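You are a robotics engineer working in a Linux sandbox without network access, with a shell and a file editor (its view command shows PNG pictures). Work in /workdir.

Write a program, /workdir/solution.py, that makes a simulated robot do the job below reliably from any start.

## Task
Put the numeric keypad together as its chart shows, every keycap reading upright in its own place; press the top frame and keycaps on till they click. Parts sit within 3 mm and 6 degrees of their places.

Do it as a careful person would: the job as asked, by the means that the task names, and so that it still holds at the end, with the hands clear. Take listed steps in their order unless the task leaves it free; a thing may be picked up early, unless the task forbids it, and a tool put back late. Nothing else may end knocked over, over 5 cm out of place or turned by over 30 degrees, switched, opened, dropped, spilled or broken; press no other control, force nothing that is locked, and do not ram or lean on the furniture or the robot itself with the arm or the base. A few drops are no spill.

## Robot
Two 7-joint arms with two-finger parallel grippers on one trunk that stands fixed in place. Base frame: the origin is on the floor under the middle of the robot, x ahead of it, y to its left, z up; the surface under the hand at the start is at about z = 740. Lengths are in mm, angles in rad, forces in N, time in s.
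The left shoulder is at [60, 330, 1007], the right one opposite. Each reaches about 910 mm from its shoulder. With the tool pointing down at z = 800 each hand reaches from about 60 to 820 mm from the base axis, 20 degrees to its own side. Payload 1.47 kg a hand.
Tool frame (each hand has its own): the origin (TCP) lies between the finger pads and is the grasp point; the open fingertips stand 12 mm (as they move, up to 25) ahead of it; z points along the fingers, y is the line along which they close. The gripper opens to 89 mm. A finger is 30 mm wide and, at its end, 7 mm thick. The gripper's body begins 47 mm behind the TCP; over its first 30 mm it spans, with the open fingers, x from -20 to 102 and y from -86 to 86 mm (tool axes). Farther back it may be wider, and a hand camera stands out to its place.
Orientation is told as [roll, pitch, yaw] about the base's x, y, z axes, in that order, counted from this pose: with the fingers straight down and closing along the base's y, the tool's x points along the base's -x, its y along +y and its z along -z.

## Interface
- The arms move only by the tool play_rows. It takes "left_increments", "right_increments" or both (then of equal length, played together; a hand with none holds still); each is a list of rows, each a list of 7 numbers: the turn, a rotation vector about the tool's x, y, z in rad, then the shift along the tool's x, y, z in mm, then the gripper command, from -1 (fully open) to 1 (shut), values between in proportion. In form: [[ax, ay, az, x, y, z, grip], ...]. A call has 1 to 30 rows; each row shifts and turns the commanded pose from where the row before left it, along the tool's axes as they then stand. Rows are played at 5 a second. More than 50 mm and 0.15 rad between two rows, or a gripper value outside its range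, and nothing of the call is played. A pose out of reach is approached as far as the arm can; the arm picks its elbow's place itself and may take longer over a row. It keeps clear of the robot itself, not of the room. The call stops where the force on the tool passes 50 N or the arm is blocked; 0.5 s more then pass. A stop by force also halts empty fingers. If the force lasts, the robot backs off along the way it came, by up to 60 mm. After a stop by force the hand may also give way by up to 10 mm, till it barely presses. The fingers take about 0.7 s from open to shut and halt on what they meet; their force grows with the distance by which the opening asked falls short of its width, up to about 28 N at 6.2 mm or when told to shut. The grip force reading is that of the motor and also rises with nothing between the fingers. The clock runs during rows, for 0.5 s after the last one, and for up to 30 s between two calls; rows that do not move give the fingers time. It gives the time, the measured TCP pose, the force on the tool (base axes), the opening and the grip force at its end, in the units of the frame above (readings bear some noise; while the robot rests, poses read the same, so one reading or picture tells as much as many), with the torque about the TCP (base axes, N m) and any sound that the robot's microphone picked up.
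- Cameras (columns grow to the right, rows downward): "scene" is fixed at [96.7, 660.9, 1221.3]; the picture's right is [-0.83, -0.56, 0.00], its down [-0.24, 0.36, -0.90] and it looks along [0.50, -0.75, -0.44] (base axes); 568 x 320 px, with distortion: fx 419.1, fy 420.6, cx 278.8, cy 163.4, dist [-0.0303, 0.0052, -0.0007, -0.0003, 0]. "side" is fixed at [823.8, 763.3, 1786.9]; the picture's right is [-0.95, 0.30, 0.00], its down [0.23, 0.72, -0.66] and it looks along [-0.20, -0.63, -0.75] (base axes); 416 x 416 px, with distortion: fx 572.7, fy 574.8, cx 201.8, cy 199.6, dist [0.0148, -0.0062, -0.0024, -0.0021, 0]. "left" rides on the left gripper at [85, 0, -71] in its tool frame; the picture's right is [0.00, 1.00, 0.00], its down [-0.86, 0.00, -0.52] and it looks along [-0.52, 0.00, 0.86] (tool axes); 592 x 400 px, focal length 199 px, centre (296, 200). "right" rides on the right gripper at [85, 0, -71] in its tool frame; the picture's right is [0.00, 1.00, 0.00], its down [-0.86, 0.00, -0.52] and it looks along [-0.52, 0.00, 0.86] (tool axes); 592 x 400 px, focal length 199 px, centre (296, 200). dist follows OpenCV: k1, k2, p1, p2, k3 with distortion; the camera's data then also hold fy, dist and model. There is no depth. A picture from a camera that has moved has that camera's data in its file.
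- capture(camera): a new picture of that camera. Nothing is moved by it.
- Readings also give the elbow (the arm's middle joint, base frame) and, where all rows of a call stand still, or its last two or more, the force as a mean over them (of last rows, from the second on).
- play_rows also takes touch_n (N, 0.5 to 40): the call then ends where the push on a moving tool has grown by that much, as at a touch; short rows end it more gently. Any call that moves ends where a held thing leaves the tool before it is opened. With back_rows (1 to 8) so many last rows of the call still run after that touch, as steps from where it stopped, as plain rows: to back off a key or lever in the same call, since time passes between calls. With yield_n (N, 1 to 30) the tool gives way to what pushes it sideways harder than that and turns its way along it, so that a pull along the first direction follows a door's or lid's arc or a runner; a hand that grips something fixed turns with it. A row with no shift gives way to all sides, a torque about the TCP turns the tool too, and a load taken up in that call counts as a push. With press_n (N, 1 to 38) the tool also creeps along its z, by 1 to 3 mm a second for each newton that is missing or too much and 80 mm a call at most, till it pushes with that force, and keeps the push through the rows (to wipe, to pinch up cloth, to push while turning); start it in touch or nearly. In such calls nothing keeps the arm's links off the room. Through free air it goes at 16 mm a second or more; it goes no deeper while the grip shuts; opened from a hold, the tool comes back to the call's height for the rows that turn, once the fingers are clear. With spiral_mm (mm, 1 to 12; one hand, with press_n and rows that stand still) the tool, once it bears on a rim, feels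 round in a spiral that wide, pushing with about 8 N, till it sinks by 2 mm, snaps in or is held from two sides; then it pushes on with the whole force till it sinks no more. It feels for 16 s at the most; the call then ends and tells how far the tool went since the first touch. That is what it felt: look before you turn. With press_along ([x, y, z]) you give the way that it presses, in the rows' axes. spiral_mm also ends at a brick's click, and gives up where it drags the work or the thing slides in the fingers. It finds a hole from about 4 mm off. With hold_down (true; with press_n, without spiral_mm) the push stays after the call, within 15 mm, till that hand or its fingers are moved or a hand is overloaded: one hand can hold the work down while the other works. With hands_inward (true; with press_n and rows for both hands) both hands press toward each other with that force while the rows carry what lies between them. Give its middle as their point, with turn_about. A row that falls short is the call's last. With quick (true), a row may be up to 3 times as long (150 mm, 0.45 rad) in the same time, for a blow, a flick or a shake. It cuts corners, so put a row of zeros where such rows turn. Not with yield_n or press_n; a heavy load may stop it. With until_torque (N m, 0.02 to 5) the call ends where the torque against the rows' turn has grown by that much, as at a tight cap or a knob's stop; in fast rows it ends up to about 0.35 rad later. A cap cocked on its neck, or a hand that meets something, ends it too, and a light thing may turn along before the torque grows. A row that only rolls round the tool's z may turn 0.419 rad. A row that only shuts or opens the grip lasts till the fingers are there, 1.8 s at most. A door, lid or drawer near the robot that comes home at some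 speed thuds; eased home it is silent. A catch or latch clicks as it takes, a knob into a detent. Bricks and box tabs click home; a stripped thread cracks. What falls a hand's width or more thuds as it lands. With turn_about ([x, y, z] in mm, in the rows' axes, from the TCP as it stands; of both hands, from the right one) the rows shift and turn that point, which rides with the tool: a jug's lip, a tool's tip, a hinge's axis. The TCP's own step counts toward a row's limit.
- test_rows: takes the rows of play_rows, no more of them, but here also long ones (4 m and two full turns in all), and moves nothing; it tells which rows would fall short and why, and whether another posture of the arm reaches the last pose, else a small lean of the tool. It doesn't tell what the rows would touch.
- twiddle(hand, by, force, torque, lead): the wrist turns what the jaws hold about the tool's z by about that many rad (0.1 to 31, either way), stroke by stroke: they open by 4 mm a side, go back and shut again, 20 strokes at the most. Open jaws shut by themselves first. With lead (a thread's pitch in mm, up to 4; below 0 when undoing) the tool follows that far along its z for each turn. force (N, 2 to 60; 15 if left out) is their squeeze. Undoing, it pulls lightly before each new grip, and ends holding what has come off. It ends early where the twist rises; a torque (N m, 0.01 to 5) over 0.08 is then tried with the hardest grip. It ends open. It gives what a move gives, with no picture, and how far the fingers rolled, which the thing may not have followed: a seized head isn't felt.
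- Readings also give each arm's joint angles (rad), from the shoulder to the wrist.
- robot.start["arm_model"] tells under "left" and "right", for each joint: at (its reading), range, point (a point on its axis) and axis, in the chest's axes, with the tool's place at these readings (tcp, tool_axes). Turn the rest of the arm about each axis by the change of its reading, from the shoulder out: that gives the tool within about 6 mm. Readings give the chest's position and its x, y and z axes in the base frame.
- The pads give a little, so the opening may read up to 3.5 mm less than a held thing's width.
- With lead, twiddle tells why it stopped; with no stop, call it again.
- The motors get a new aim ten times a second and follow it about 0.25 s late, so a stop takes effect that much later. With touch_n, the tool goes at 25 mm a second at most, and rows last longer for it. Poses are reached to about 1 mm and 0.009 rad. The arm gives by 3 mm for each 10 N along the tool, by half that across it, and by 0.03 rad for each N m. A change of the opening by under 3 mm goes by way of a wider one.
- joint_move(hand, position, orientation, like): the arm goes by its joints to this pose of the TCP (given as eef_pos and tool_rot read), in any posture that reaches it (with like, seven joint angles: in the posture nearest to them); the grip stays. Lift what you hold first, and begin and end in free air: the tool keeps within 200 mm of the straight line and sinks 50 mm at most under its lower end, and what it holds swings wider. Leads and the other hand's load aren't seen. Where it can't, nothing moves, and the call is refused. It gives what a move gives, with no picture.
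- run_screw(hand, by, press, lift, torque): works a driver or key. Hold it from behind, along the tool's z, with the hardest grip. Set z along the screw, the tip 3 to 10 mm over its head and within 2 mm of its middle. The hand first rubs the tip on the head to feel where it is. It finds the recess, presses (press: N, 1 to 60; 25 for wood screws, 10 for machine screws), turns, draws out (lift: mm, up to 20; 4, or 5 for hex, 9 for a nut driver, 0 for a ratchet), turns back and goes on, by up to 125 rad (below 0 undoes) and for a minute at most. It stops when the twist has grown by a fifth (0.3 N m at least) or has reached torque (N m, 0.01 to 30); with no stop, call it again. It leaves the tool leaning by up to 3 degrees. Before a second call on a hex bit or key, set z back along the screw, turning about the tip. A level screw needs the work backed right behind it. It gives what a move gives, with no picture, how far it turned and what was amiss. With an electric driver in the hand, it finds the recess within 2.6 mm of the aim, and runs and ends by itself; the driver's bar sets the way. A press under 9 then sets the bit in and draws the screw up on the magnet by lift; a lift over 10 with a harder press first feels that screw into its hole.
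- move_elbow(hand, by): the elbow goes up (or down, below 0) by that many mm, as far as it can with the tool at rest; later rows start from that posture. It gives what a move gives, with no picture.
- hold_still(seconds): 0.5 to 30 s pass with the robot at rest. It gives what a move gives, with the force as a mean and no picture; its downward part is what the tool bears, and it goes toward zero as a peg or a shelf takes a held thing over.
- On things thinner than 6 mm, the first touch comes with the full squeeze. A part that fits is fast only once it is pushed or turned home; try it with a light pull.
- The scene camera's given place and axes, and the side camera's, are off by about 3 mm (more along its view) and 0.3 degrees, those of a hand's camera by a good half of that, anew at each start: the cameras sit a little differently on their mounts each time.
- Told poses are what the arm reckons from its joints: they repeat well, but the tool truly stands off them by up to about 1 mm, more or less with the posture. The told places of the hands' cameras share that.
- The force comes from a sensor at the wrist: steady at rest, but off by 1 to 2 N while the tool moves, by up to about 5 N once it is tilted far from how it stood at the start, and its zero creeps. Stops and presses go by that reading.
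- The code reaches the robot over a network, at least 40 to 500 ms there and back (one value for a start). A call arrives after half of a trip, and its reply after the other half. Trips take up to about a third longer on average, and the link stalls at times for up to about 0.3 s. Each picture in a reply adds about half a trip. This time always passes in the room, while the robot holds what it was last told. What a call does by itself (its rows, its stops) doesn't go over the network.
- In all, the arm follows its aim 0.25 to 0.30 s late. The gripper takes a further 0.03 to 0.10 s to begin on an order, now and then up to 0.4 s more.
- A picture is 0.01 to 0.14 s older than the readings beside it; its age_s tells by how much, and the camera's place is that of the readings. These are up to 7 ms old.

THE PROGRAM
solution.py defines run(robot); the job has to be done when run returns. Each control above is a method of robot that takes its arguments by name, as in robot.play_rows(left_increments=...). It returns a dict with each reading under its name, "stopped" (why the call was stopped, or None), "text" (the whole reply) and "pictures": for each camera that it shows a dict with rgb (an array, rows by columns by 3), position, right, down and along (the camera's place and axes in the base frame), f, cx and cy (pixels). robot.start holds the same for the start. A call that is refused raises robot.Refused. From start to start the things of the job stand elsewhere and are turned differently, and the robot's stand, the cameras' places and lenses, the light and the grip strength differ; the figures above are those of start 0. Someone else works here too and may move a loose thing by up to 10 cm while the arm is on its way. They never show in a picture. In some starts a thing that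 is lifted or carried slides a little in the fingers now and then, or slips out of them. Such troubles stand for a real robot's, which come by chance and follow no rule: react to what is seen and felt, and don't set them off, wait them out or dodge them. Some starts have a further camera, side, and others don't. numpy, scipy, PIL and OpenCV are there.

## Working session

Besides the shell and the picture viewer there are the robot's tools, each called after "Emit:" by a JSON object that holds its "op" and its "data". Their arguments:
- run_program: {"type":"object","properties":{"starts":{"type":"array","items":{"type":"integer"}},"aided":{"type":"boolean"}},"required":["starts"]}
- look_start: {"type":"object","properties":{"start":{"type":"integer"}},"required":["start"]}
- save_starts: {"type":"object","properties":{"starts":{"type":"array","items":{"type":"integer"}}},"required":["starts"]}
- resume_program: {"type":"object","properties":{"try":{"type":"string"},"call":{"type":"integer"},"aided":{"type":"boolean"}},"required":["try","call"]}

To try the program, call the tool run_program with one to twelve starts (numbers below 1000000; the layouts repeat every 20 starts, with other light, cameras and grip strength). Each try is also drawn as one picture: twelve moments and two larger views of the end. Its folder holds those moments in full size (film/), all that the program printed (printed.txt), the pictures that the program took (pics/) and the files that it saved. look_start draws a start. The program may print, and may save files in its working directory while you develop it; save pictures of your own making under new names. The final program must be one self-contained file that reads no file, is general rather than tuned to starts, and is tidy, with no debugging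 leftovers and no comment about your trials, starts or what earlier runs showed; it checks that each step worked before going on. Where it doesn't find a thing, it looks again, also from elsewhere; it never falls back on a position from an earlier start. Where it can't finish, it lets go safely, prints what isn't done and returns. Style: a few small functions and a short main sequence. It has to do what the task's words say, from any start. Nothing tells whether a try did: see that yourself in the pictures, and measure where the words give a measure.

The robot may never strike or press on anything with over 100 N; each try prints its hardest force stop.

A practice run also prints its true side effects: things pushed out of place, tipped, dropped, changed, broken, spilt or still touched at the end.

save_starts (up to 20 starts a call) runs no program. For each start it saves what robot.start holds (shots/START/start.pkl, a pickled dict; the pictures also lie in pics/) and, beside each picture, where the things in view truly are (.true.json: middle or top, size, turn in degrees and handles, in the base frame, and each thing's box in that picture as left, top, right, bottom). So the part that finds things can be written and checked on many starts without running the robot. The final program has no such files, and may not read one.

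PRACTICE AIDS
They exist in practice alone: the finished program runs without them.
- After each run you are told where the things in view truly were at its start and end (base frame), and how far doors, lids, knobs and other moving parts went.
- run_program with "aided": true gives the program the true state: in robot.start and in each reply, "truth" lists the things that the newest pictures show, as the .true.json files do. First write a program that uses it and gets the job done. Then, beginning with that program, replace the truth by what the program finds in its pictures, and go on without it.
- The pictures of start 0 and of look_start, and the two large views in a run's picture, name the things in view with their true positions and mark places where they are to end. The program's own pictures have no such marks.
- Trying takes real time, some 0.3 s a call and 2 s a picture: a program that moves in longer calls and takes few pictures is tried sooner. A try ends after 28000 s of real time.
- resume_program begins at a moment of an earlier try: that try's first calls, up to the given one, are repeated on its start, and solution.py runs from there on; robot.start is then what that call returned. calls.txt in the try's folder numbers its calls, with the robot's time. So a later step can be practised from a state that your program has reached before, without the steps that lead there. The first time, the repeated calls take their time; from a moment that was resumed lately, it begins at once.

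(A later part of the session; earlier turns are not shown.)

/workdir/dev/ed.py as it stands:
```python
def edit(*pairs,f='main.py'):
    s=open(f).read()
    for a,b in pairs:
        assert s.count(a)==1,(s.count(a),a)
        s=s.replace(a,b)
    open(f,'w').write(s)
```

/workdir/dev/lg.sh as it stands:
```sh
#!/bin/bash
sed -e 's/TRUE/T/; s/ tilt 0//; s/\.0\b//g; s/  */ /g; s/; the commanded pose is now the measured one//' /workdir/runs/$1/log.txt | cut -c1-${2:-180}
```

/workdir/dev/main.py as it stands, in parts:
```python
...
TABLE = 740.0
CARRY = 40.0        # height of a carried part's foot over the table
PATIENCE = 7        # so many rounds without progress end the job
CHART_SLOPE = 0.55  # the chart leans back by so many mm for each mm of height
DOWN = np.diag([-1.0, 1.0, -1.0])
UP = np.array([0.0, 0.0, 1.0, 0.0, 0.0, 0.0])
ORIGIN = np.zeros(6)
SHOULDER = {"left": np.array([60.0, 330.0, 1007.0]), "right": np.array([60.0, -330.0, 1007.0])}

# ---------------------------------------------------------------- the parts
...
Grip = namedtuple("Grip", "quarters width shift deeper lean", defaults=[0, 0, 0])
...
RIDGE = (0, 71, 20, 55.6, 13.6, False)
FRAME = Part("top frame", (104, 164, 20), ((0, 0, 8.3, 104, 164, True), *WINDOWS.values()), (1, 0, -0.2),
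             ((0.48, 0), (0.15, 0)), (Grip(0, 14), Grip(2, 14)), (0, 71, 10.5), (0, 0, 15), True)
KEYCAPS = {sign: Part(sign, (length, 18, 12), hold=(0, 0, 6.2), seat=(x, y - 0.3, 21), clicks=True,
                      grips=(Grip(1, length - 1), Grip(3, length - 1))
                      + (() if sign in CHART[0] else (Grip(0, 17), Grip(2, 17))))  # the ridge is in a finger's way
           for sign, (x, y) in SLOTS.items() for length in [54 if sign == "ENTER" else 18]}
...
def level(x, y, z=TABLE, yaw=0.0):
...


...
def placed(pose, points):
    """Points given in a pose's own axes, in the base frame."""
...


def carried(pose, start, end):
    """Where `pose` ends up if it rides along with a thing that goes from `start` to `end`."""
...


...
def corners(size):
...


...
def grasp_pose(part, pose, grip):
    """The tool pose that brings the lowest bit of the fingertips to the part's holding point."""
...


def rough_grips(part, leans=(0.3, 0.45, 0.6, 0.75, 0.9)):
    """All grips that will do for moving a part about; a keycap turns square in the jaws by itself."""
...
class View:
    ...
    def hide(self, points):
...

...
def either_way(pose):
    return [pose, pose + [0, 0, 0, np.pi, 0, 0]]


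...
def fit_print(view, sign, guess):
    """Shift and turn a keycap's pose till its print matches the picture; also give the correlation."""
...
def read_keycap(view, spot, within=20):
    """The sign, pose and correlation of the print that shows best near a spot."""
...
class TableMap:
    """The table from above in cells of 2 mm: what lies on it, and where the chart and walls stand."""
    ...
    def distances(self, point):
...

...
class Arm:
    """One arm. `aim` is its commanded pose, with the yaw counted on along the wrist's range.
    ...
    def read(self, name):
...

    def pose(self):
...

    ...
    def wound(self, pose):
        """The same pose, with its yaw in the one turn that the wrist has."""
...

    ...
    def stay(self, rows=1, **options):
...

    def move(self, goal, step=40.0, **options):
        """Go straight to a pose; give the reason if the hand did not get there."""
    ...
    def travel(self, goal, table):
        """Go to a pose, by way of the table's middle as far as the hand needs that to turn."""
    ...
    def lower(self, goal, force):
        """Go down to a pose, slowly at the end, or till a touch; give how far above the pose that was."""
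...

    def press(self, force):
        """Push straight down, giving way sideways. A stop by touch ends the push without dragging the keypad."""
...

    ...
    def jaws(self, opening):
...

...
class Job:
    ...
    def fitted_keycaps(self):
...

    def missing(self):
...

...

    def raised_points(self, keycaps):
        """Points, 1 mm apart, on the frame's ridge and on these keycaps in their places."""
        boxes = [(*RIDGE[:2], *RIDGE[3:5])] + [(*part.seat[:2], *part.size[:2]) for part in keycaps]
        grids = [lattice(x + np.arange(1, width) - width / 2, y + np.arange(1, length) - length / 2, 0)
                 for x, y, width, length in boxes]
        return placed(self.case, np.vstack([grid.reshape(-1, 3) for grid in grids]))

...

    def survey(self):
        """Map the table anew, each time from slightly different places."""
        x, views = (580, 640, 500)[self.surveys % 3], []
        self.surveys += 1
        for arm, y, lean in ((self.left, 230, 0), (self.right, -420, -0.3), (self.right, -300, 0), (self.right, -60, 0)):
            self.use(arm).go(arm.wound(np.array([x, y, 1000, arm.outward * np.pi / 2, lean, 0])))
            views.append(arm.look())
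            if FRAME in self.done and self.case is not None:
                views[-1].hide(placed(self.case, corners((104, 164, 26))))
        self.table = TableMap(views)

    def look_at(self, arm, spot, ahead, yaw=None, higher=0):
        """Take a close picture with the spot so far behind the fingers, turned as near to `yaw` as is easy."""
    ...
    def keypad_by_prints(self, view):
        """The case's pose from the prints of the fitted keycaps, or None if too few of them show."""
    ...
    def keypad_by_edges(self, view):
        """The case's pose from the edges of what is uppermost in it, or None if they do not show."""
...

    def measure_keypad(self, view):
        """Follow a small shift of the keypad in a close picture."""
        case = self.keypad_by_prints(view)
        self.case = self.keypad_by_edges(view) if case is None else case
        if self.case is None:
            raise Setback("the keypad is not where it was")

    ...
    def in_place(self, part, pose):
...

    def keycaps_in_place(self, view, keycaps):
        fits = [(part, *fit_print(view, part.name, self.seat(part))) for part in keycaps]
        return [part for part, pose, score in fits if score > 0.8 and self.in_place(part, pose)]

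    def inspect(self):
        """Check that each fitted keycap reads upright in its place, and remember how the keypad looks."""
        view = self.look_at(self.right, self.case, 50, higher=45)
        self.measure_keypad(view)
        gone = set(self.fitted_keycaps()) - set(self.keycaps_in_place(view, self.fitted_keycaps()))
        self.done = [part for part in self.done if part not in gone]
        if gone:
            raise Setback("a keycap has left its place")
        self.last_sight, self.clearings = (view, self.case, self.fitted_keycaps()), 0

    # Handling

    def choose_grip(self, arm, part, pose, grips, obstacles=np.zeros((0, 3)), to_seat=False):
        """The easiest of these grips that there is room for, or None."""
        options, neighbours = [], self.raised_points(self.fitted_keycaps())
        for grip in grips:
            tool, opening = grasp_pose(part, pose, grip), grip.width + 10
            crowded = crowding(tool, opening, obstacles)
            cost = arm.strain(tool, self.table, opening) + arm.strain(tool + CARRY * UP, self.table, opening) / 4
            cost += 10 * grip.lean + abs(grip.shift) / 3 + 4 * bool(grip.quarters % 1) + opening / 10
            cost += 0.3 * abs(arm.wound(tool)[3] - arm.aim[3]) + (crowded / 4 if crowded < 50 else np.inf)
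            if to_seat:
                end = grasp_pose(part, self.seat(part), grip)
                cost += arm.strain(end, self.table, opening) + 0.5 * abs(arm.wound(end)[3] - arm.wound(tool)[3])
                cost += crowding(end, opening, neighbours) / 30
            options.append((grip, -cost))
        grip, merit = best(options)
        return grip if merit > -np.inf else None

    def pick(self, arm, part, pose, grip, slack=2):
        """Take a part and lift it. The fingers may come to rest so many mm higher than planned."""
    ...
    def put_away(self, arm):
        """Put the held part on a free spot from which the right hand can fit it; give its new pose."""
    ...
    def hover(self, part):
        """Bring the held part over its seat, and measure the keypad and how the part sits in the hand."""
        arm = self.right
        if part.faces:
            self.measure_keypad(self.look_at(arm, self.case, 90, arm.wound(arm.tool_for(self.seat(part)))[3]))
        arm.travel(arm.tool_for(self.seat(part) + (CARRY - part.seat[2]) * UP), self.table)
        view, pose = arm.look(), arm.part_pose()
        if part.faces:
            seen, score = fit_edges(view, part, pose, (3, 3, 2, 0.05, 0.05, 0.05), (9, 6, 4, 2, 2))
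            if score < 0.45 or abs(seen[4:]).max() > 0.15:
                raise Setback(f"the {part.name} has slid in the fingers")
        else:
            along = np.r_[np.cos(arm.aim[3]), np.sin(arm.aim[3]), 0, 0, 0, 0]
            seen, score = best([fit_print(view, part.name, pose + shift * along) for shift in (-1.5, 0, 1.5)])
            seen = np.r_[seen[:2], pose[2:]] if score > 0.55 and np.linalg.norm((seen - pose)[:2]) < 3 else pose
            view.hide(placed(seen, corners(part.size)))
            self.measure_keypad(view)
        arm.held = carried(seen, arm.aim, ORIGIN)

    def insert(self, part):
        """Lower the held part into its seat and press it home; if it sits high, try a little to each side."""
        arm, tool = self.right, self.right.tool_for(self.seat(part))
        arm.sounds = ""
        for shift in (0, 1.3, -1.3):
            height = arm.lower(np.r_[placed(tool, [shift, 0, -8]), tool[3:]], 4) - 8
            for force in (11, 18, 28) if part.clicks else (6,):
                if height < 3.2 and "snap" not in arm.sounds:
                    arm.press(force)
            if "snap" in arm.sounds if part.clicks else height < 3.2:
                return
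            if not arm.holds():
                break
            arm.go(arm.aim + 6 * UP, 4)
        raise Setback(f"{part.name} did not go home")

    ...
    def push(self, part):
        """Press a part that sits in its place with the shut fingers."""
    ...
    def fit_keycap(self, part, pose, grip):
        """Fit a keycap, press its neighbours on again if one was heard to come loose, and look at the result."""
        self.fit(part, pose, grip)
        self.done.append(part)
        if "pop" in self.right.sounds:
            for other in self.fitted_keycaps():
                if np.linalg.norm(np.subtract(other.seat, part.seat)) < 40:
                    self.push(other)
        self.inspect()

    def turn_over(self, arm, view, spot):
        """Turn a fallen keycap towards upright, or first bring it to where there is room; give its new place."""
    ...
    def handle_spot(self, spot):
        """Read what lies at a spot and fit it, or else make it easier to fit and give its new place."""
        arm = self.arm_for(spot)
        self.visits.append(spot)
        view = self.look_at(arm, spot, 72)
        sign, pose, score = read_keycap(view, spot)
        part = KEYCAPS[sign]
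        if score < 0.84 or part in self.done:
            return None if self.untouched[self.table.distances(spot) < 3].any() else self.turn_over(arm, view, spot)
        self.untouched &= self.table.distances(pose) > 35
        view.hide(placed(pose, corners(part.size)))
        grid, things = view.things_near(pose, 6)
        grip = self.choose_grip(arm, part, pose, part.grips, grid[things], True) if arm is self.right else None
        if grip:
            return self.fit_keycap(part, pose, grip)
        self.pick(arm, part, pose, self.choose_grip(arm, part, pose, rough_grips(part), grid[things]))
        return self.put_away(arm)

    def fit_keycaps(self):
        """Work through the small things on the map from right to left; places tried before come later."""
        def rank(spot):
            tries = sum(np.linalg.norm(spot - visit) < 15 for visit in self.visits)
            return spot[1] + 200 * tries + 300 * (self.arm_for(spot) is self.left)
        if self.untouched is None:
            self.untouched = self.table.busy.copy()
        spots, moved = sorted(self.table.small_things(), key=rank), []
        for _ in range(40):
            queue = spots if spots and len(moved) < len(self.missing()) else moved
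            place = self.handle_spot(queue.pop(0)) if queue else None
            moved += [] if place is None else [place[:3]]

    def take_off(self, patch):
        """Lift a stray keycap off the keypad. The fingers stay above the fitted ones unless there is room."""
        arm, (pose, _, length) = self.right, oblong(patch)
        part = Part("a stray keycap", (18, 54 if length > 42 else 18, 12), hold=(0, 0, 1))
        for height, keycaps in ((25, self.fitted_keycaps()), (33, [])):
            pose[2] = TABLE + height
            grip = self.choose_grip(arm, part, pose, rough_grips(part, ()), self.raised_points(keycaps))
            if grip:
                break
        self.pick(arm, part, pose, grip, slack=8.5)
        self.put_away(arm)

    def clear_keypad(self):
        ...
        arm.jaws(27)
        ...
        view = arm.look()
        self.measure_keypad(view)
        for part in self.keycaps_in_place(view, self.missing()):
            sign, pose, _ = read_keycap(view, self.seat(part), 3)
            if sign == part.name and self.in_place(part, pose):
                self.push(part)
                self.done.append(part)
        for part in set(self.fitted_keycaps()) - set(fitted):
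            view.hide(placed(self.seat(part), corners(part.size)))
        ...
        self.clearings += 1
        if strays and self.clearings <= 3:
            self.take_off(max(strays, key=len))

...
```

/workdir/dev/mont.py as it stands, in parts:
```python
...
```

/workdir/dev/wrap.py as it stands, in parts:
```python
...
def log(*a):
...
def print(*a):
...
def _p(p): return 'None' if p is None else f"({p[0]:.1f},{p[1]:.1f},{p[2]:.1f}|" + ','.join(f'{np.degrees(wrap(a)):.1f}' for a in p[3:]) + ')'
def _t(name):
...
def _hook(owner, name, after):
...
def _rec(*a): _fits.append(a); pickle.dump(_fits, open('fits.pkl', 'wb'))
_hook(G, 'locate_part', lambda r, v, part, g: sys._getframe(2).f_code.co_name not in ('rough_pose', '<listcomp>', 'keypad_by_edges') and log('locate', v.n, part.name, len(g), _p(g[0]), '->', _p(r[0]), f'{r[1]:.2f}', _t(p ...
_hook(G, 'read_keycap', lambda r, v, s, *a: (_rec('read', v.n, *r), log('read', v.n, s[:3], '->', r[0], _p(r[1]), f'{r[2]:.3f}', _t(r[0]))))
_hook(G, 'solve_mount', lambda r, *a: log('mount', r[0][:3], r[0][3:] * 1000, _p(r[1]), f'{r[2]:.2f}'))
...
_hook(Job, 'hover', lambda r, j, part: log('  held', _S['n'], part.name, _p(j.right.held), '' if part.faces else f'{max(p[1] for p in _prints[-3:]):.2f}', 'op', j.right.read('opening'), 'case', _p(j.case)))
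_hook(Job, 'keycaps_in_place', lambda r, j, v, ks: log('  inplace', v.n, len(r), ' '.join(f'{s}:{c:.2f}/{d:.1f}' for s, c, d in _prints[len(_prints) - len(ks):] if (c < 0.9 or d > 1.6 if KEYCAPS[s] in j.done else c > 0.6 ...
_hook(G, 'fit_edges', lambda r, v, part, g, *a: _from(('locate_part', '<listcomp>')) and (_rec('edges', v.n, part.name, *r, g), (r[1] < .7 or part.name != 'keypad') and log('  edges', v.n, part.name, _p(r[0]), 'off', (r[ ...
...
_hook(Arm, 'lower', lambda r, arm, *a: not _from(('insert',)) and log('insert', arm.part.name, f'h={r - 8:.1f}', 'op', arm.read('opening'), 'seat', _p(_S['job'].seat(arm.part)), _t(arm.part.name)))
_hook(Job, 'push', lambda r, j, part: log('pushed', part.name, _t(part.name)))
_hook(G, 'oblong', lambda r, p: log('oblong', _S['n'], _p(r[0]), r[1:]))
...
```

```bash
cd /workdir/dev; ./lg.sh 019_start15 170 | awk -F'[][ ]' '$2>=500 && $2<=524' | grep -v elbow;  ./lg.sh 019_start18 130 | grep -E "PRINT|DROPPED|oblong|pushed|stray|pop|fallen|MOVED equals" | grep -v "setback: emulated" | cut -c1-130 | awk -F'[][ ]' '$2>=500' | head -80
```

```text
[502 734s] picked right 4 [ 2 17 0 0 0] tool (640.8,60.7,811.1|160.4,0,0) op 17.3 27 T [642, 60, 786] -20 tilt 1
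[504 737s] MOVED four keycap [578, -119, 787] -89 -> [577, -119, 767] -88 0 hand (577.8,-119.2,811.3|91.2,-0.2,-0.1)
[506 740s] DROPPED 4 T [577, -119, 767] -88
[506 740s] PRINT setback: emulated
[512 744s] inplace 75 0 
[512 744s] oblong 75 (576.7,-122.2,740|91.2,0,0) (24.000009536743164, 30.00004005432129)
[518 754s] PRINT setback: the fingers missed a stray keycap
[524 760s] inplace 76 0 
[524 760s] oblong 76 (576.8,-122.3,740|91.2,0,0) (24.000009536743164, 30.000051498413086)
[528 774s] DROPPED 3 T [499, -346, 771] -129 tilt 95
[534 780s] oblong 78 (499.8,-348.8,740|-167.9,0,0) (19.000022888183594, 25.000022888183594)
[541 792s] picked right a stray keycap [ 0. 18. 0. 0. 0.] tool (499.8,-348.8,830.9|-167.9,0,0) op 19.9 28.1 
[569 826s] oblong 84 (630.3,-459,740|-108.4,0,0) (14.546475410461426, 19.28989028930664)
[576 837s] picked right a fallen keycap [ 0. 19.29 -20. 3.5 -0.35] tool (635.2,-444.4,810.9|-108.4,-20.1,0) op 17.5 27.8 
[620 904s] DROPPED 7 T [509, -432, 749] 23 tilt 95
[672 966s] oblong 98 (509.8,-433,740|111.8,0,0) (15.598407745361328, 19.683677673339844)
[680 982s] picked right a fallen keycap [ 0. 19.68 -20. 3.5 -0.35] tool (515.5,-447.3,810.9|111.8,-20.1,0) op 17.5 28 
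[701 1018s] DROPPED 2 T [551, -364, 749] 154 tilt 95
[729 1048s] oblong 106 (551.9,-364.2,740|-116.6,0,0) (14.310833930969238, 19.230182647705078)
[736 1060s] picked right a fallen keycap [ 0. 19.23 -20. 3.5 -0.35] tool (558.8,-350.5,810.9|-116.6,-20.1,0) op 17.5 27.5 
[757 1092s] PRINT setback: the keypad is not where it was
[827 1191s] PRINT setback: stopped in row 11 (right hand): the held thing left the tool
[888 1264s] PRINT setback: the keypad is not where it was
[960 1358s] PRINT setback: the keypad is not where it was
[1033 1455s] DROPPED 5 T [473, -353, 779] 40
[1039 1462s] oblong 163 (475,-356.9,740|-168,0,0) (26.000024795532227, 28.00002098083496)
[1046 1473s] picked right a stray keycap [ 0. 18. 0. 0. 0.] tool (475,-356.9,838.9|-168,0,0) op 18 27.4 
[1132 1589s] DROPPED 4 T [426, -328, 771] -141 tilt 95
[1138 1594s] oblong 176 (428,-331.8,740|-77.9,0,0) (25.000019073486328, 25.000022888183594)
[1145 1606s] picked right a stray keycap [ 0. 18. -10. 0. 0.] tool (425.9,-322,830.9|-77.9,0,0) op 12 28 
[1173 1641s] oblong 182 (472.5,-527.5,740|105.9,0,0) (15.247020721435547, 19.505197525024414)
[1183 1659s] picked right a fallen keycap [ 0. 19.51 -20. 3.5 -0.35] tool (476.7,-542.3,810.9|105.9,-20.1,0) op 17.5 28 
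[1203 1693s] PRINT setback: stopped in row 11 (right hand): the held thing left the tool
[1280 1792s] DROPPED 0 T [467, -280, 769] -24 tilt 180
[1286 1797s] oblong 195 (468.5,-280.6,740|-77.9,0,0) (24.000024795532227, 24.00003433227539)
[1291 1805s] PRINT setback: the fingers met something beside a stray keycap
[1297 1811s] oblong 196 (468.8,-281.8,740|-77.9,0,0) (23.000032424926758, 24.000015258789062)
[1304 1822s] picked right a stray keycap [ 0. 18. 0. 0. 0.] tool (468.8,-281.8,830.9|-77.9,0,0) op 24 27.8 
[1332 1855s] oblong 202 (612.8,-252.3,740|-161.6,0,0) (19.28989028930664, 19.60611915588379)
[1339 1867s] picked right a fallen keycap [ 0. 19.61 -20. 3.5 -0.35] tool (627.4,-247.4,810.9|-161.6,-20.1,0) op 17.5 27.9 
[1360 1899s] DROPPED 8 T [488, -385, 779] -13
[1366 1904s] oblong 204 (488.6,-389.1,740|102.1,0,0) (25.000022888183594, 26.00002670288086)
[1373 1916s] picked right a stray keycap [ 1. 18. 0. 0. 0.] tool (488.6,-389.1,838.9|-167.9,0,0) op 17.5 28.2 
[1412 1965s] PRINT setback: the keypad is not where it was
[1474 2044s] oblong 225 (578.3,-144.3,740|-116.6,0,0) (14.310833930969238, 18.782970428466797)
[1481 2056s] picked right a fallen keycap [ 0. 18.78 -20. 3.5 -0.35] tool (585.2,-130.6,810.9|-116.6,-20.1,0) op 17.5 28 
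[1502 2086s] PRINT setback: the keypad is not where it was
[1576 2182s] PRINT setback: the keypad is not where it was
[1671 2305s] PRINT setback: the keypad is not where it was
[1743 2397s] PRINT setback: the keypad is not where it was
[1855 2554s] PRINT setback: the keypad is not where it was
[1927 2650s] PRINT setback: the keypad is not where it was
[1998 2745s] MOVED equals keycap [406, -284, 786] 22 -> [392, -300, 754] 74 96 hand (407.4,-285,812.5|112.1,-0.1,0)
[1999 2746s] MOVED equals keycap [392, -300, 754] 74 -> [385, -303, 749] 42 95 hand (407.4,-285,812.5|112.1,-0.1,0)
[2000 2747s] DROPPED = T [385, -303, 749] 42 tilt 95
[2043 2803s] DROPPED 9 T [476, -346, 775] 12 tilt 44
[2049 2809s] oblong 330 (477,-349.9,740|12.1,0,0) (21.000030517578125, 29.000024795532227)
[2056 2820s] picked right a stray keycap [ 3. 18. 0. 0. 0.] tool (477,-349.9,838.9|-77.9,0,0) op 17.5 28.1 
[2092 2866s] PRINT setback: stopped in row 8 (right hand): the held thing left the tool
[2522 3333s] PRINT not done: =
```

```bash
cd /workdir/dev; ./lg.sh 019_start18 190 | awk -F'[][ ]' '$2>=742 && $2<=830' | grep -v elbow; ./lg.sh 019_start18 150 | tail -22; ./lg.sh 019_start18 170 | grep -A3 "insert 4 "
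```

```text
[744 1074s] set_down right (618,-278,740|-129.7,0,0) [ 0.31 0.48 -0.26 1.89 0.16 0.8 -0.91]
[747 1077s] read 107 [ 631.12 -456.86 740. ] -> 7 (628.5,-454,740|30.6,0,0) 0.967 T [627, -454, 746] 31
[754 1089s] picked right 7 [ 3 17 0 0 0] tool (628.5,-454,811.1|-59.4,0,0) op 17.3 28.4 T [628, -453, 786] 30
[757 1092s] edges 108 keypad (463.9,-328,754.8|12.2,-0,-0) off [ 0.27 0.55 -0.19] [ 0.43 -0. -0.03] 0.32
[757 1092s] PRINT setback: the keypad is not where it was
[765 1104s] set_down right (408,-148,740|-17.4,0,0) [ 0.28 0.02 0.2 2.52 -0.01 0.6 -0.78]
[781 1122s] survey 13 15
[792 1144s] locate 113 keypad 2 (464.4,-332.7,755|12.1,0,0) -> (464.4,-332.3,754.4|12.1,0,-0.1) 0.94 
[792 1144s] locate 114 keypad 2 (464.4,-332.7,755|12.1,0,0) -> (464.4,-332.5,754.6|12.1,0,-0.1) 0.88 
[792 1144s] locate 115 keypad 2 (464.4,-332.7,755|12.1,0,0) -> (464.3,-332.3,754.5|12.1,-0.1,-0) 0.85 
[792 1144s] mount [1.06 1.82 0.16] [ 1.4 -1.1 -0.55] (464.4,-332.4,740|12.1,0,0) 0.10
[797 1154s] inplace 116 0 
[800 1157s] inplace 117 5 
[816 1173s] survey 14 17
[819 1177s] read 122 [ 620.1 -278.4 740. ] -> 2 (620.5,-276.9,740|142.3,0,0) 0.975 T [619, -277, 746] 143
[826 1189s] picked right 2 [ 2 17 0 0 0] tool (620.5,-276.9,811.1|-37.7,0,0) op 17.3 28.1 T [620, -276, 787] 141
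[827 1191s] MOVED two keycap [620, -276, 787] 141 -> [552, -202, 746] 118 0 hand (534.2,-312,811.7|-109.2,-0.1,0.3)
[827 1191s] call right {} (534.2,-312,811.7|-109.2,-0.1,0.3) F [-1. 0.1 0. ] [ 0.01 -0.15] op 0 22.6 stopped in row 11 (right hand): the held thing left the tool {'heard': 'thud'}
[827 1191s] PRINT setback: stopped in row 11 (right hand): the held thing left the tool
[2430 3235s] inplace 419 0 
[2433 3238s] inplace 420 12 
[2449 3253s] survey 47 8
[2454 3263s] read 425 [728.61 248.39 740. ] -> 1 (737.3,232.2,740|-177.6,0,0) 0.720 T [438, -346, 767] 13
[2457 3266s] read 426 [680. 260. 740.] -> 8 (695.6,270.3,740|134,0,0) 0.683 T [452, -289, 767] 13
[2460 3268s] read 427 [633.87 260.02 740. ] -> 8 (652.5,271.1,740|85.5,0,0) 0.706 T [452, -289, 767] 13
[2463 3272s] read 428 [513.2 388.04 740. ] -> 4 (516.4,379.7,740|-110.8,0,0) 0.664 T [432, -320, 768] 13
[2466 3275s] read 429 [579.53 249.77 740. ] -> 8 (560.3,246.3,740|2,0,0) 0.663 T [452, -289, 767] 13
[2469 3277s] read 430 [503.23 256.58 740. ] -> + (511.3,252,740|-179.8,0,0) 0.654 T [469, -365, 767] 13
[2472 3280s] read 431 [513.19 325.6 740. ] -> 4 (516.1,319.5,740|-83.9,0,0) 0.663 T [432, -320, 768] 13
[2475 3283s] read 432 [574.26 326.88 740. ] -> 8 (564.6,315.5,740|-169.5,0,0) 0.682 T [452, -289, 767] 13
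[2481 3290s] inplace 433 0 
[2484 3292s] inplace 434 12 
[2500 3308s] survey 48 6
[2503 3314s] read 439 [ 379. -310. 740.] -> 8 (399.1,-303,740|11.5,0,0) 0.688 T [452, -289, 767] 13
[2508 3320s] read 440 [518.17 388.24 740. ] -> 4 (516.1,379.3,740|-90.7,0,0) 0.682 T [432, -320, 768] 13
[2511 3323s] read 441 [580.09 249.82 740. ] -> 8 (560.2,247.1,740|-0.3,0,0) 0.646 T [452, -289, 767] 13
[2514 3325s] read 442 [510.18 256.42 740. ] -> + (508.9,251.6,740|-104.5,0,0) 0.662 T [469, -365, 767] 13
[2517 3328s] read 443 [518.07 325.89 740. ] -> 4 (516.2,319.6,740|-93,0,0) 0.674 T [432, -320, 768] 13
[2520 3330s] read 444 [581.92 327.22 740. ] -> 8 (568.3,330.5,740|143.4,0,0) 0.669 T [452, -289, 767] 13
[2522 3333s] PRINT not done: =
[2522 3333s] real 2338.2167999744415 cpu 210.49640094999998 pics 444 tucks 16 camoff [ -0.86 36.77 104.52]
[1244 1744s] insert 4 h=1.5 op 17.3 seat (434.8,-319.8,761|12,0,0) T [434, -319, 769] 13 tilt 1
[1249 1748s] inplace 192 9 
[1252 1751s] read 193 [ 478.11 -231.11 740. ] -> 8 (480.5,-233.1,740|15.6,0,0) 0.941 T [480, -233, 746] 16
[1259 1762s] picked right 8 [ 3. 18. -10. 0. 0.] tool (477.8,-223.5,811.1|-74.4,0,0) op 16.8 27.7 T [480, -233, 786] 16
```

```bash
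cd /workdir/dev; ./lg.sh 019_start18 190 | awk -F'[][ ]' '$2>=1238 && $2<=1249'; ./lg.sh 019_start18 150 | grep -B2 "not where" | grep -E "edges|picked" | cut -c1-120; R=../runs/019_start18; python3 mont.py 2 1 $R/v108.png $(for n in $(./lg.sh 019_start18 | grep -B1 "not where" | grep edges | awk '{printf "%03d ", $4}' | cut -d' ' -f2,4,6); do echo $R/v$n.png; done)
```

```text
[1238 1736s] picked right 4 [ 3 17 0 0 0] tool (582.6,-510.3,811.1|-152.9,0,0) op 17.3 27.8 T [582, -511, 786] -62 tilt 1
[1241 1740s] held 191 4 (1.2,0.8,-31.1|90,0,0) 0.96 op 17.3 case (464,-331.7,740|12,0,0)
[1244 1744s] call right {'touch_n': 4} (433.8,-318.7,793.6|-77.8,-0.2,-0.1) F [-0.5 0. -0.1] [-0.02 -0.1 ] op 17.3 27.9 touch {'heard': 'snap'}
[1244 1744s] insert 4 h=1.5 op 17.3 seat (434.8,-319.8,761|12,0,0) T [434, -319, 769] 13 tilt 1
[1249 1748s] inplace 192 9 
[754 1089s] picked right 7 [ 3 17 0 0 0] tool (628.5,-454,811.1|-59.4,0,0) op 17.3 28.4 T [628, -453, 786] 30
[757 1092s] edges 108 keypad (463.9,-328,754.8|12.2,-0,-0) off [ 0.27 0.55 -0.19] [ 0.43 -0. -0.03] 0.32
[885 1262s] picked right 7 [ 3 17 0 0 0] tool (408.3,-146.3,811.1|-108.1,0,0) op 17.3 27.6 T [408, -147, 786] -18
[888 1264s] edges 133 keypad (463.1,-325.7,754.9|12.1,0,-0) off [ 0.26 0.5 -0.06] [ 0.31 0. -0.01] 0.39
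[957 1355s] picked right 7 [ 3 17 0 0 0] tool (621.2,-295.1,811.1|-132.4,0,0) op 16.8 27.7 T [620, -295, 786] -42 tilt 2
[960 1358s] edges 148 keypad (463.3,-325.3,754.9|12.2,-0,0) off [-0.17 -0.19 -0.11] [-0.23 -0. 0. ] 0.36
[1409 1962s] picked right 8 [ 3 17 0 0 0] tool (529.4,-514.9,811.1|-66.7,0,0) op 16.8 27.9 T [530, -515, 786] 23 tilt 2
[1412 1965s] edges 211 keypad (462.7,-325.9,755.3|12.2,0,0) off [-0.04 0. 0.26] [-0.01 0.02 0. ] 0.41
[1499 2084s] picked right 8 [ 3 17 0 0 0] tool (418.7,-144.8,811.1|-107.8,0,0) op 16.8 28.1 T [418, -145, 786] -18
[1502 2086s] edges 227 keypad (462.9,-326,755.2|12.1,0,-0) off [-0.01 0.01 0.16] [ 0.02 0. -0. ] 0.41
[1572 2178s] picked right 8 [ 3 17 0 0 0] tool (634.4,-361.9,811.1|-138,0,0) op 16.8 28.2 T [633, -362, 786] -48 tilt 1
[1576 2182s] edges 242 keypad (462.7,-326.1,755.1|12,0,-0) off [0.01 0.06 0.08] [ 0.01 0.01 -0. ] 0.39
[1668 2302s] picked right 8 [ 3 17 0 0 0] tool (428.4,-144.3,811.1|-107.6,0,0) op 16.8 27.9 T [428, -144, 786] -18
[1671 2305s] edges 260 keypad (462.9,-325.8,755|12.1,-0,-0) off [-0.02 0.06 -0.02] [-0.03 -0. -0. ] 0.40
[1740 2394s] picked right 8 [ 3 17 0 0 0] tool (542.5,-141.3,811.1|-112.5,0,0) op 16.8 28.2 T [543, -141, 786] -22 tilt 
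[1743 2397s] edges 275 keypad (463.1,-325.7,755.3|12.2,0,0) off [-0.13 0.03 0.3 ] [-0.08 0.02 0. ] 0.38
[1852 2551s] picked right 8 [ 3 17 0 0 0] tool (424.6,-143.8,811.1|-107.3,0,0) op 17.3 28.1 T [424, -144, 786] -17
[1855 2554s] edges 292 keypad (463,-325.8,755.2|12.1,-0,-0) off [-0.02 0. 0.19] [-0.03 -0. -0. ] 0.36
[1924 2647s] picked right 8 [ 3 17 0 0 0] tool (608.6,-236.9,811.1|-124.9,0,0) op 16.8 27.7 T [608, -237, 786] -35 tilt 
[1927 2650s] edges 307 keypad (463,-325.9,755|12.2,0,-0) off [-0.05 0.07 -0.03] [-0.01 0.01 -0. ] 0.41
```

View /tmp/m.png

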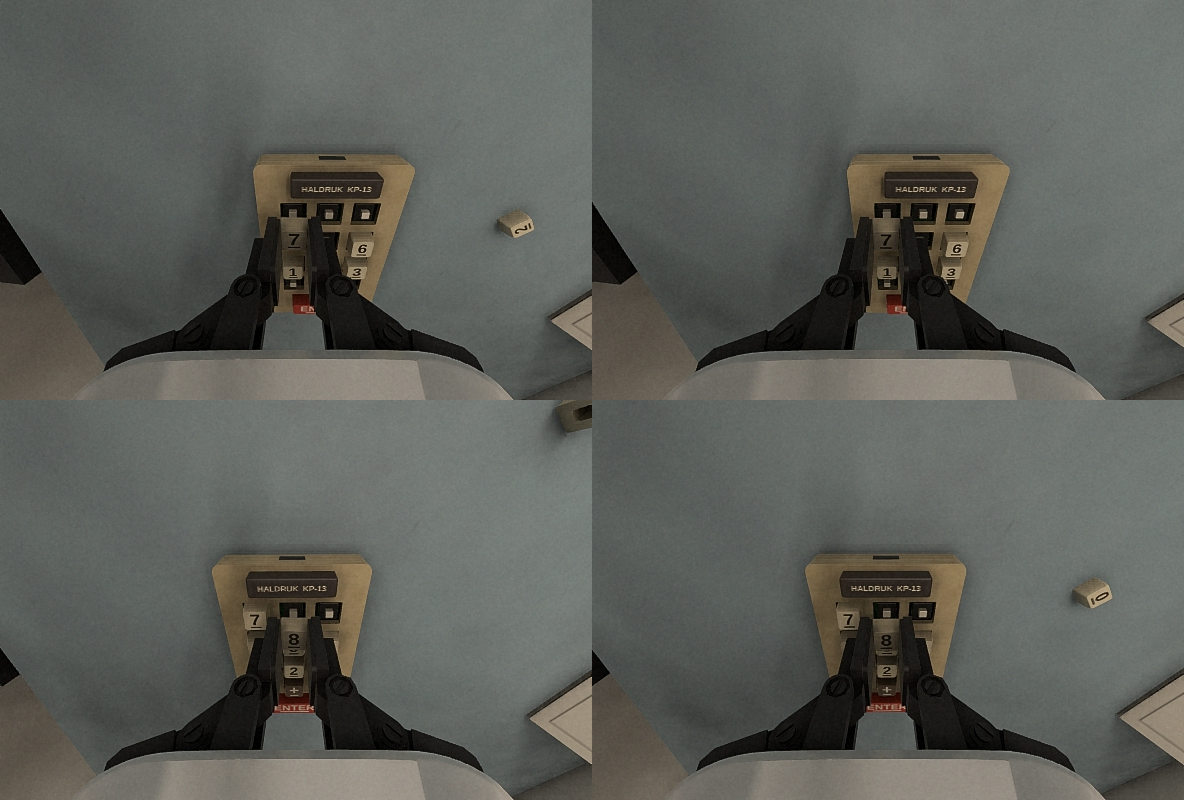

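```bash
cd /workdir/dev; (cat main.py wrap.py; cat <<'E'

def run(robot):
    a = Arm(robot, "right")
    seat = level(577, -119, 761, np.radians(-88.8))
    tool = a.wound(grasp_pose(KEYCAPS["2"], seat, Grip(2, 17)))
    a.jaws(23)
    a.move(tool + 25 * UP); print(a.lower(tool, 4), a.read("opening"))
    print(a.jaws(0))
    for k in range(8):
        r = a.move(a.aim + 2.5 * UP, 1); a.stay(2)
        print(r, _p(a.pose()), a.read("ft_force"), a.read("opening"), a.sounds, _t("4"), _t("case"))
E
) > ../solution.py
```

```text
(no output)
```

Emit:
{"op": "resume_program", "data": {"try": "019_start15", "call": 512, "aided": true}}

```text
start 15: the program ran to its end; ended at 772 s after 22 calls; force stops 0; side effects: none; picture: runs/020_start15/film.png
truly, at the start (base frame, mm): keypad case middle [587.0, -119.0, 749.0], turned -89.0 degrees; switch board middle [544.0, -282.0, 746.0], turned -63.0 degrees; top frame middle [423.0, -509.0, 750.0], turned -32.0 degrees; seven keycap middle [715.0, -203.0, 746.0], turned 177.0 degrees; eight keycap middle [519.0, -33.0, 746.0], turned 165.0 degrees; nine keycap middle [559.0, 4.0, 746.0], turned 122.0 degrees; four keycap middle [641.0, 60.0, 746.0], turned -19.0 degrees; five keycap middle [441.0, 6.0, 746.0], turned -105.0 degrees; six keycap middle [420.0, -110.0, 746.0], turned 113.0 degrees; one keycap middle [754.0, 79.0, 746.0], turned 24.0 degrees; two keycap middle [495.0, 170.0, 746.0], turned 80.0 degrees; three keycap middle [697.0, -98.0, 746.0], turned -16.0 degrees; zero keycap middle [448.0, 58.0, 746.0], turned 116.0 degrees; plus keycap middle [674.0, 13.0, 746.0], turned 170.0 degrees; equals keycap middle [696.0, -243.0, 746.0], turned 3.0 degrees; enter keycap middle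 [708.0, 135.0, 746.0], turned -180.0 degrees
truly, at the end (base frame, mm): keypad case middle [585.0, -119.0, 749.0], turned -89.0 degrees; switch board middle [581.0, -119.0, 758.0], turned -89.0 degrees; top frame middle [585.0, -119.0, 765.0], turned -89.0 degrees; seven keycap middle [628.0, -92.0, 767.0], turned -89.0 degrees; eight keycap middle [629.0, -118.0, 767.0], turned -89.0 degrees; nine keycap middle [629.0, -144.0, 767.0], turned -89.0 degrees; four keycap middle [577.0, -119.0, 767.0], turned -89.0 degrees; five keycap middle [603.0, -118.0, 767.0], turned -88.0 degrees; six keycap middle [603.0, -144.0, 767.0], turned -88.0 degrees; one keycap middle [754.0, 79.0, 746.0], turned 24.0 degrees; two keycap middle [495.0, 170.0, 746.0], turned 80.0 degrees; three keycap middle [577.0, -145.0, 767.0], turned -89.0 degrees; zero keycap middle [550.0, -94.0, 767.0], turned -89.0 degrees; plus keycap middle [551.0, -120.0, 767.0], turned -89.0 degrees; equals keycap middle [551.0, -146.0, 767.0], turned -88.0 degrees; enter keycap middle [708.0, 135.0, 746.0], turned -180.0 degrees
[5] 5.2999999999999545 22.7
[6] 0.0
[8] None (577.6,-118.8,799.2|91.2,-0.3,-0.2) [-0.3 -0.1  0.5] 0.0   TRUE [577.0, -119.0, 767.0] -89.0 tilt 0  TRUE [585.0, -119.0, 749.0] -89.0 tilt 0
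[10] None (577.7,-118.7,801.9|91.2,-0.3,-0.2) [-0.4  0.1  0.5] 0.0   TRUE [577.0, -119.0, 767.0] -89.0 tilt 0  TRUE [585.0, -119.0, 749.0] -89.0 tilt 0
[12] None (577.7,-118.9,804.0|91.2,-0.3,-0.2) [-0.3  0.  -0.1] 0.0   TRUE [577.0, -119.0, 767.0] -89.0 tilt 0  TRUE [585.0, -119.0, 749.0] -89.0 tilt 0
[14] None (577.7,-119.0,806.6|91.2,-0.3,-0.2) [-0.4  0.2  0.2] 0.0   TRUE [577.0, -119.0, 767.0] -89.0 tilt 0  TRUE [585.0, -119.0, 749.0] -89.0 tilt 0
[16] None (577.4,-118.8,809.1|91.2,-0.3,-0.2) [-0.4  0.  -0.1] 0.0   TRUE [577.0, -119.0, 767.0] -89.0 tilt 0  TRUE [585.0, -119.0, 749.0] -89.0 tilt 0
[18] None (577.3,-118.8,811.3|91.2,-0.3,-0.2) [-0.5  0.2  0.1] 0.0   TRUE [577.0, -119.0, 767.0] -89.0 tilt 0  TRUE [585.0, -119.0, 749.0] -89.0 tilt 0
[20] None (577.3,-118.8,814.3|91.2,-0.3,-0.2) [-0.5  0.   0.3] 0.0   TRUE [577.0, -119.0, 767.0] -89.0 tilt 0  TRUE [585.0, -119.0, 749.0] -89.0 tilt 0
[22] None (577.2,-119.0,816.1|91.2,-0.3,-0.2) [-0.3 -0.1  0.1] 0.0   TRUE [577.0, -119.0, 767.0] -89.0 tilt 0  TRUE [585.0, -119.0, 749.0] -89.0 tilt 0
```

```bash
cd /workdir/dev; sed -i 's/a.jaws(23)/a.jaws(19.8)/' ../solution.py
```

```text
(no output)
```

Emit:
{"op": "resume_program", "data": {"try": "019_start15", "call": 512, "aided": true}}

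```text
start 15: the program ran to its end; ended at 772 s after 22 calls; force stops 0; side effects: kp four is still touched; picture: runs/021_start15/film.png
truly, at the start (base frame, mm): keypad case middle [587.0, -119.0, 749.0], turned -89.0 degrees; switch board middle [544.0, -282.0, 746.0], turned -63.0 degrees; top frame middle [423.0, -509.0, 750.0], turned -32.0 degrees; seven keycap middle [715.0, -203.0, 746.0], turned 177.0 degrees; eight keycap middle [519.0, -33.0, 746.0], turned 165.0 degrees; nine keycap middle [559.0, 4.0, 746.0], turned 122.0 degrees; four keycap middle [641.0, 60.0, 746.0], turned -19.0 degrees; five keycap middle [441.0, 6.0, 746.0], turned -105.0 degrees; six keycap middle [420.0, -110.0, 746.0], turned 113.0 degrees; one keycap middle [754.0, 79.0, 746.0], turned 24.0 degrees; two keycap middle [495.0, 170.0, 746.0], turned 80.0 degrees; three keycap middle [697.0, -98.0, 746.0], turned -16.0 degrees; zero keycap middle [448.0, 58.0, 746.0], turned 116.0 degrees; plus keycap middle [674.0, 13.0, 746.0], turned 170.0 degrees; equals keycap middle [696.0, -243.0, 746.0], turned 3.0 degrees; enter keycap middle [708.0, 135.0, 746.0], turned -180.0 degrees
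truly, at the end (base frame, mm): keypad case middle [585.0, -119.0, 749.0], turned -89.0 degrees; switch board middle [582.0, -119.0, 758.0], turned -89.0 degrees; top frame middle [585.0, -119.0, 765.0], turned -89.0 degrees; seven keycap middle [629.0, -92.0, 767.0], turned -89.0 degrees; eight keycap middle [630.0, -118.0, 767.0], turned -89.0 degrees; nine keycap middle [630.0, -144.0, 767.0], turned -89.0 degrees; four keycap middle [577.0, -120.0, 786.0], turned -89.0 degrees; five keycap middle [604.0, -119.0, 767.0], turned -88.0 degrees; six keycap middle [604.0, -145.0, 767.0], turned -88.0 degrees; one keycap middle [754.0, 79.0, 746.0], turned 24.0 degrees; two keycap middle [495.0, 170.0, 746.0], turned 80.0 degrees; three keycap middle [578.0, -145.0, 767.0], turned -89.0 degrees; zero keycap middle [551.0, -94.0, 767.0], turned -89.0 degrees; plus keycap middle [552.0, -120.0, 767.0], turned -89.0 degrees; equals keycap middle [552.0, -146.0, 767.0], turned -88.0 degrees; enter keycap middle [708.0, 135.0, 746.0], turned -180.0 degrees
[5] 3.199999999999932 20.0
[6] 14.9
[8] None (577.2,-119.3,797.6|91.3,-0.3,-0.2) [-0.5  0.1  0.4] 14.9   TRUE [577.0, -120.0, 769.0] -89.0 tilt 1  TRUE [585.0, -119.0, 749.0] -89.0 tilt 0
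[10] None (577.3,-119.0,800.9|91.3,-0.3,-0.2) [-0.6  0.   0.2] 14.9   TRUE [577.0, -120.0, 772.0] -89.0 tilt 1  TRUE [585.0, -119.0, 749.0] -89.0 tilt 0
[12] None (577.3,-118.9,802.5|91.3,-0.3,-0.2) [-0.6  0.   0. ] 14.9   TRUE [577.0, -120.0, 773.0] -89.0 tilt 1  TRUE [585.0, -119.0, 749.0] -89.0 tilt 0
[14] None (577.4,-119.2,805.3|91.3,-0.3,-0.2) [-0.4  0.2 -0.1] 14.9   TRUE [577.0, -120.0, 776.0] -89.0 tilt 1  TRUE [585.0, -119.0, 749.0] -89.0 tilt 0
[16] None (577.1,-119.0,807.7|91.3,-0.3,-0.2) [-0.3 -0.1  0.2] 14.9   TRUE [577.0, -120.0, 778.0] -89.0 tilt 1  TRUE [585.0, -119.0, 749.0] -89.0 tilt 0
[18] None (577.1,-118.9,810.0|91.3,-0.3,-0.2) [-0.7  0.1  0.1] 14.9   TRUE [577.0, -120.0, 781.0] -89.0 tilt 1  TRUE [585.0, -119.0, 749.0] -89.0 tilt 0
[20] None (577.1,-118.8,812.7|91.3,-0.3,-0.2) [-0.2 -0.1  0.1] 14.9   TRUE [577.0, -120.0, 784.0] -89.0 tilt 1  TRUE [585.0, -119.0, 749.0] -89.0 tilt 0
[22] None (577.0,-119.1,814.5|91.3,-0.3,-0.2) [-0.5 -0.2  0.3] 14.9   TRUE [577.0, -120.0, 786.0] -89.0 tilt 1  TRUE [585.0, -119.0, 749.0] -89.0 tilt 0
```

```bash
cd /workdir/dev; cat > /tmp/e.py <<'E'
import sys; sys.path.insert(0,'/workdir/dev')
from ed import edit
edit(
('PATIENCE = 7        #','PATIENCE = 12       #'),
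('''CHART_SLOPE = 0.55''','''LEGIBLE = 0.84      # the least correlation at which a print counts as read
CHART_SLOPE = 0.55'''),
('''if score < 0.84 or part in self.done:''','''if score < LEGIBLE or part in self.done:'''),
('''    def raised_points(self, keycaps):
        """Points, 1 mm apart, on the frame's ridge and on these keycaps in their places."""
        boxes = [(*RIDGE[:2], *RIDGE[3:5])] + [(*part.seat[:2], *part.size[:2]) for part in keycaps]
''','''    def without_keypad(self, view):
        view = deepcopy(view)
        view.hide(placed(self.case, corners((104, 164, 26))))
        return view

    def raised_points(self):
        """Points, 1 mm apart, on the frame's ridge and on the fitted keycaps."""
        boxes = [(*RIDGE[:2], *RIDGE[3:5])] + [(*part.seat[:2], *part.size[:2]) for part in self.fitted_keycaps()]
'''),
('''    def survey(self):
        """Map the table anew, each time from slightly different places."""
''','''    def survey(self, keypad_view=None):
        """Map the table anew, each time from other places. With a view of the keypad, the map leaves that out."""
'''),
('''            if FRAME in self.done and self.case is not None:
                views[-1].hide(placed(self.case, corners((104, 164, 26))))
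        self.table = TableMap(views)
''','''        self.table = TableMap([self.without_keypad(view) for view in (*views, keypad_view)] if keypad_view else views)
'''),
('''        self.inspect()
        self.survey()
''','''        self.survey(self.inspect())
'''),
('''        self.last_sight, self.clearings = (view, self.case, self.fitted_keycaps()), 0
''','''        self.last_sight, self.clearings = (view, self.case, self.fitted_keycaps()), 0
        return view
'''),
('''    def measure_keypad(self, view):
        """Follow a small shift of the keypad in a close picture."""
        case = self.keypad_by_prints(view)
        self.case = self.keypad_by_edges(view) if case is None else case
''','''    def keypad_in(self, view):
        case = self.keypad_by_prints(view)
        return self.keypad_by_edges(view) if case is None else case

    def measure_keypad(self, view):
        """Follow a small shift of the keypad in a close picture, or else in a second one from straight above it."""
        case = self.keypad_in(view)
        self.case = self.keypad_in(self.look_at(self.right, self.case, 90)) if case is None else case
'''),
('''self.raised_points(self.fitted_keycaps())''','''self.raised_points()'''),
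('''            view.hide(placed(seen, corners(part.size)))
            self.measure_keypad(view)
        arm.held = carried(seen, arm.aim, ORIGIN)
''','''        arm.held = carried(seen, arm.aim, ORIGIN)
        if not part.faces:
            view.hide(placed(seen, corners(part.size)))
            self.measure_keypad(view)
'''),
('''        arm.sounds = ""
        for shift in (0, 1.3, -1.3):
            height = arm.lower(np.r_[placed(tool, [shift, 0, -8]), tool[3:]], 4) - 8
            for force in (11, 18, 28) if part.clicks else (6,):
                if height < 3.2 and "snap" not in arm.sounds:
                    arm.press(force)
            if "snap" in arm.sounds if part.clicks else height < 3.2:
                return
''','''        arm.travel(np.r_[tool[:2], arm.aim[2], tool[3:]], self.table)
        arm.sounds = ""
        for shift in (0, 1.3, -1.3):
            if arm.lower(np.r_[placed(tool, [shift, 0, -8]), tool[3:]], 4) - 8 < 3.2:
                for force in (11, 18, 28) if part.clicks else (6,):
                    arm.press(force)
                    if "snap" in arm.sounds or not part.clicks:
                        return
'''),
('''        for height, keycaps in ((25, self.fitted_keycaps()), (33, [])):
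            pose[2] = TABLE + height
            grip = self.choose_grip(arm, part, pose, rough_grips(part, ()), self.raised_points(keycaps))
            if grip:
                break
        self.pick(arm, part, pose, grip, slack=8.5)
        self.put_away(arm)
''','''        for height, obstacles in ((25, self.raised_points()), (33, NOTHING)):
            pose[2] = TABLE + height
            grip = self.choose_grip(arm, part, pose, rough_grips(part, ()), obstacles)
            if grip:
                break
        self.pick(arm, part, pose, grip, slack=8.5)
        self.put_away(arm)

    def empty_slot(self, part):
        """Pull out what has sunk into a keycap's place, with the jaws narrow enough to pass its neighbours."""
        arm, seat, grips = self.right, self.seat(part), [grip._replace(width=grip.width - 9) for grip in part.grips]
        self.pick(arm, part, seat, self.choose_grip(arm, part, seat, grips, to_seat=True), slack=4)
        self.put_away(arm)
'''),
('''obstacles=np.zeros((0, 3))''','''obstacles=NOTHING'''),
('''ORIGIN = np.zeros(6)
''','''ORIGIN = np.zeros(6)
NOTHING = np.zeros((0, 3))
'''),
('''        for part in self.keycaps_in_place(view, self.missing()):
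            sign, pose, _ = read_keycap(view, self.seat(part), 3)
            if sign == part.name and self.in_place(part, pose):
                self.push(part)
                self.done.append(part)
''','''        for part in self.missing():
            sign, pose, score = read_keycap(view, self.seat(part), 3)
            sunk = [score > LEGIBLE and self.in_place(part, pose + turn * QUARTER) for turn in range(4)]
            if sunk[0] and sign == part.name:
                self.push(part)
                self.done.append(part)
            elif any(sunk):
                return self.empty_slot(part)
'''),
('''ORIGIN = np.zeros(6)
''','''QUARTER = np.array([0.0, 0.0, 0.0, np.pi / 2, 0.0, 0.0])
ORIGIN = np.zeros(6)
'''),
('''pose + [0, 0, 0, np.pi, 0, 0]]''','''pose + 2 * QUARTER]'''),
('''self.clearings <= 3''','''self.clearings <= 5'''),
('''            self.untouched = self.table.busy.copy()''','''            self.untouched = self.table.busy & (self.table.distances(self.case) > 130)'''),
('''    def keycaps_in_place(self, view, keycaps):
        fits = [(part, *fit_print(view, part.name, self.seat(part))) for part in keycaps]
        return [part for part, pose, score in fits if score > 0.8 and self.in_place(part, pose)]

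''',''),
('''        gone = set(self.fitted_keycaps()) - set(self.keycaps_in_place(view, self.fitted_keycaps()))
''','''        fits = [(part, *fit_print(view, part.name, self.seat(part))) for part in self.fitted_keycaps()]
        gone = [part for part, pose, score in fits if score < 0.8 or not self.in_place(part, pose)]
'''),
)
edit(
("_hook(Job, 'keycaps_in_place', lambda r, j, v, ks: log('  inplace', v.n, len(r),", "_hook(Job, 'inspect', lambda v, j: log('  inplace', v.n, len(j.fitted_keycaps()),"),
("len(_prints) - len(ks):", "len(_prints) - len(j.fitted_keycaps()):"),
("lambda r, v, s, *a: (_rec('read'", "lambda r, v, s, *a: (not a or r[2] > .76) and (_rec('read'"),
("_hook(Job, 'push',", "_hook(Job, 'keypad_in', lambda r, j, v: r is None and log('NOKEYPAD', v.n))\n_hook(Job, 'push',"),
f='wrap.py')
E
python3 /tmp/e.py; sed -n '/def hover/,/def fit(/p' main.py
```

```text
    def hover(self, part):
        """Bring the held part over its seat, and measure the keypad and how the part sits in the hand."""
        arm = self.right
        if part.faces:
            self.measure_keypad(self.look_at(arm, self.case, 90, arm.wound(arm.tool_for(self.seat(part)))[3]))
        arm.travel(arm.tool_for(self.seat(part) + (CARRY - part.seat[2]) * UP), self.table)
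        view, pose = arm.look(), arm.part_pose()
        if part.faces:
            seen, score = fit_edges(view, part, pose, (3, 3, 2, 0.05, 0.05, 0.05), (9, 6, 4, 2, 2))
            if score < 0.45 or abs(seen[4:]).max() > 0.15:
                raise Setback(f"the {part.name} has slid in the fingers")
        else:
            along = np.r_[np.cos(arm.aim[3]), np.sin(arm.aim[3]), 0, 0, 0, 0]
            seen, score = best([fit_print(view, part.name, pose + shift * along) for shift in (-1.5, 0, 1.5)])
            seen = np.r_[seen[:2], pose[2:]] if score > 0.55 and np.linalg.norm((seen - pose)[:2]) < 3 else pose
        arm.held = carried(seen, arm.aim, ORIGIN)
        if not part.faces:
            view.hide(placed(seen, corners(part.size)))
            self.measure_keypad(view)

    def insert(self, part):
        """Lower the held part into its seat and press it home; if it sits high, try a little to each side."""
        arm, tool = self.right, self.right.tool_for(self.seat(part))
        arm.travel(np.r_[tool[:2], arm.aim[2], tool[3:]], self.table)
        arm.sounds = ""
        for shift in (0, 1.3, -1.3):
            if arm.lower(np.r_[placed(tool, [shift, 0, -8]), tool[3:]], 4) - 8 < 3.2:
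                for force in (11, 18, 28) if part.clicks else (6,):
                    arm.press(force)
                    if "snap" in arm.sounds or not part.clicks:
                        return
            if not arm.holds():
                break
            arm.go(arm.aim + 6 * UP, 4)
        raise Setback(f"{part.name} did not go home")

    def fit(self, part, pose, grip):
```

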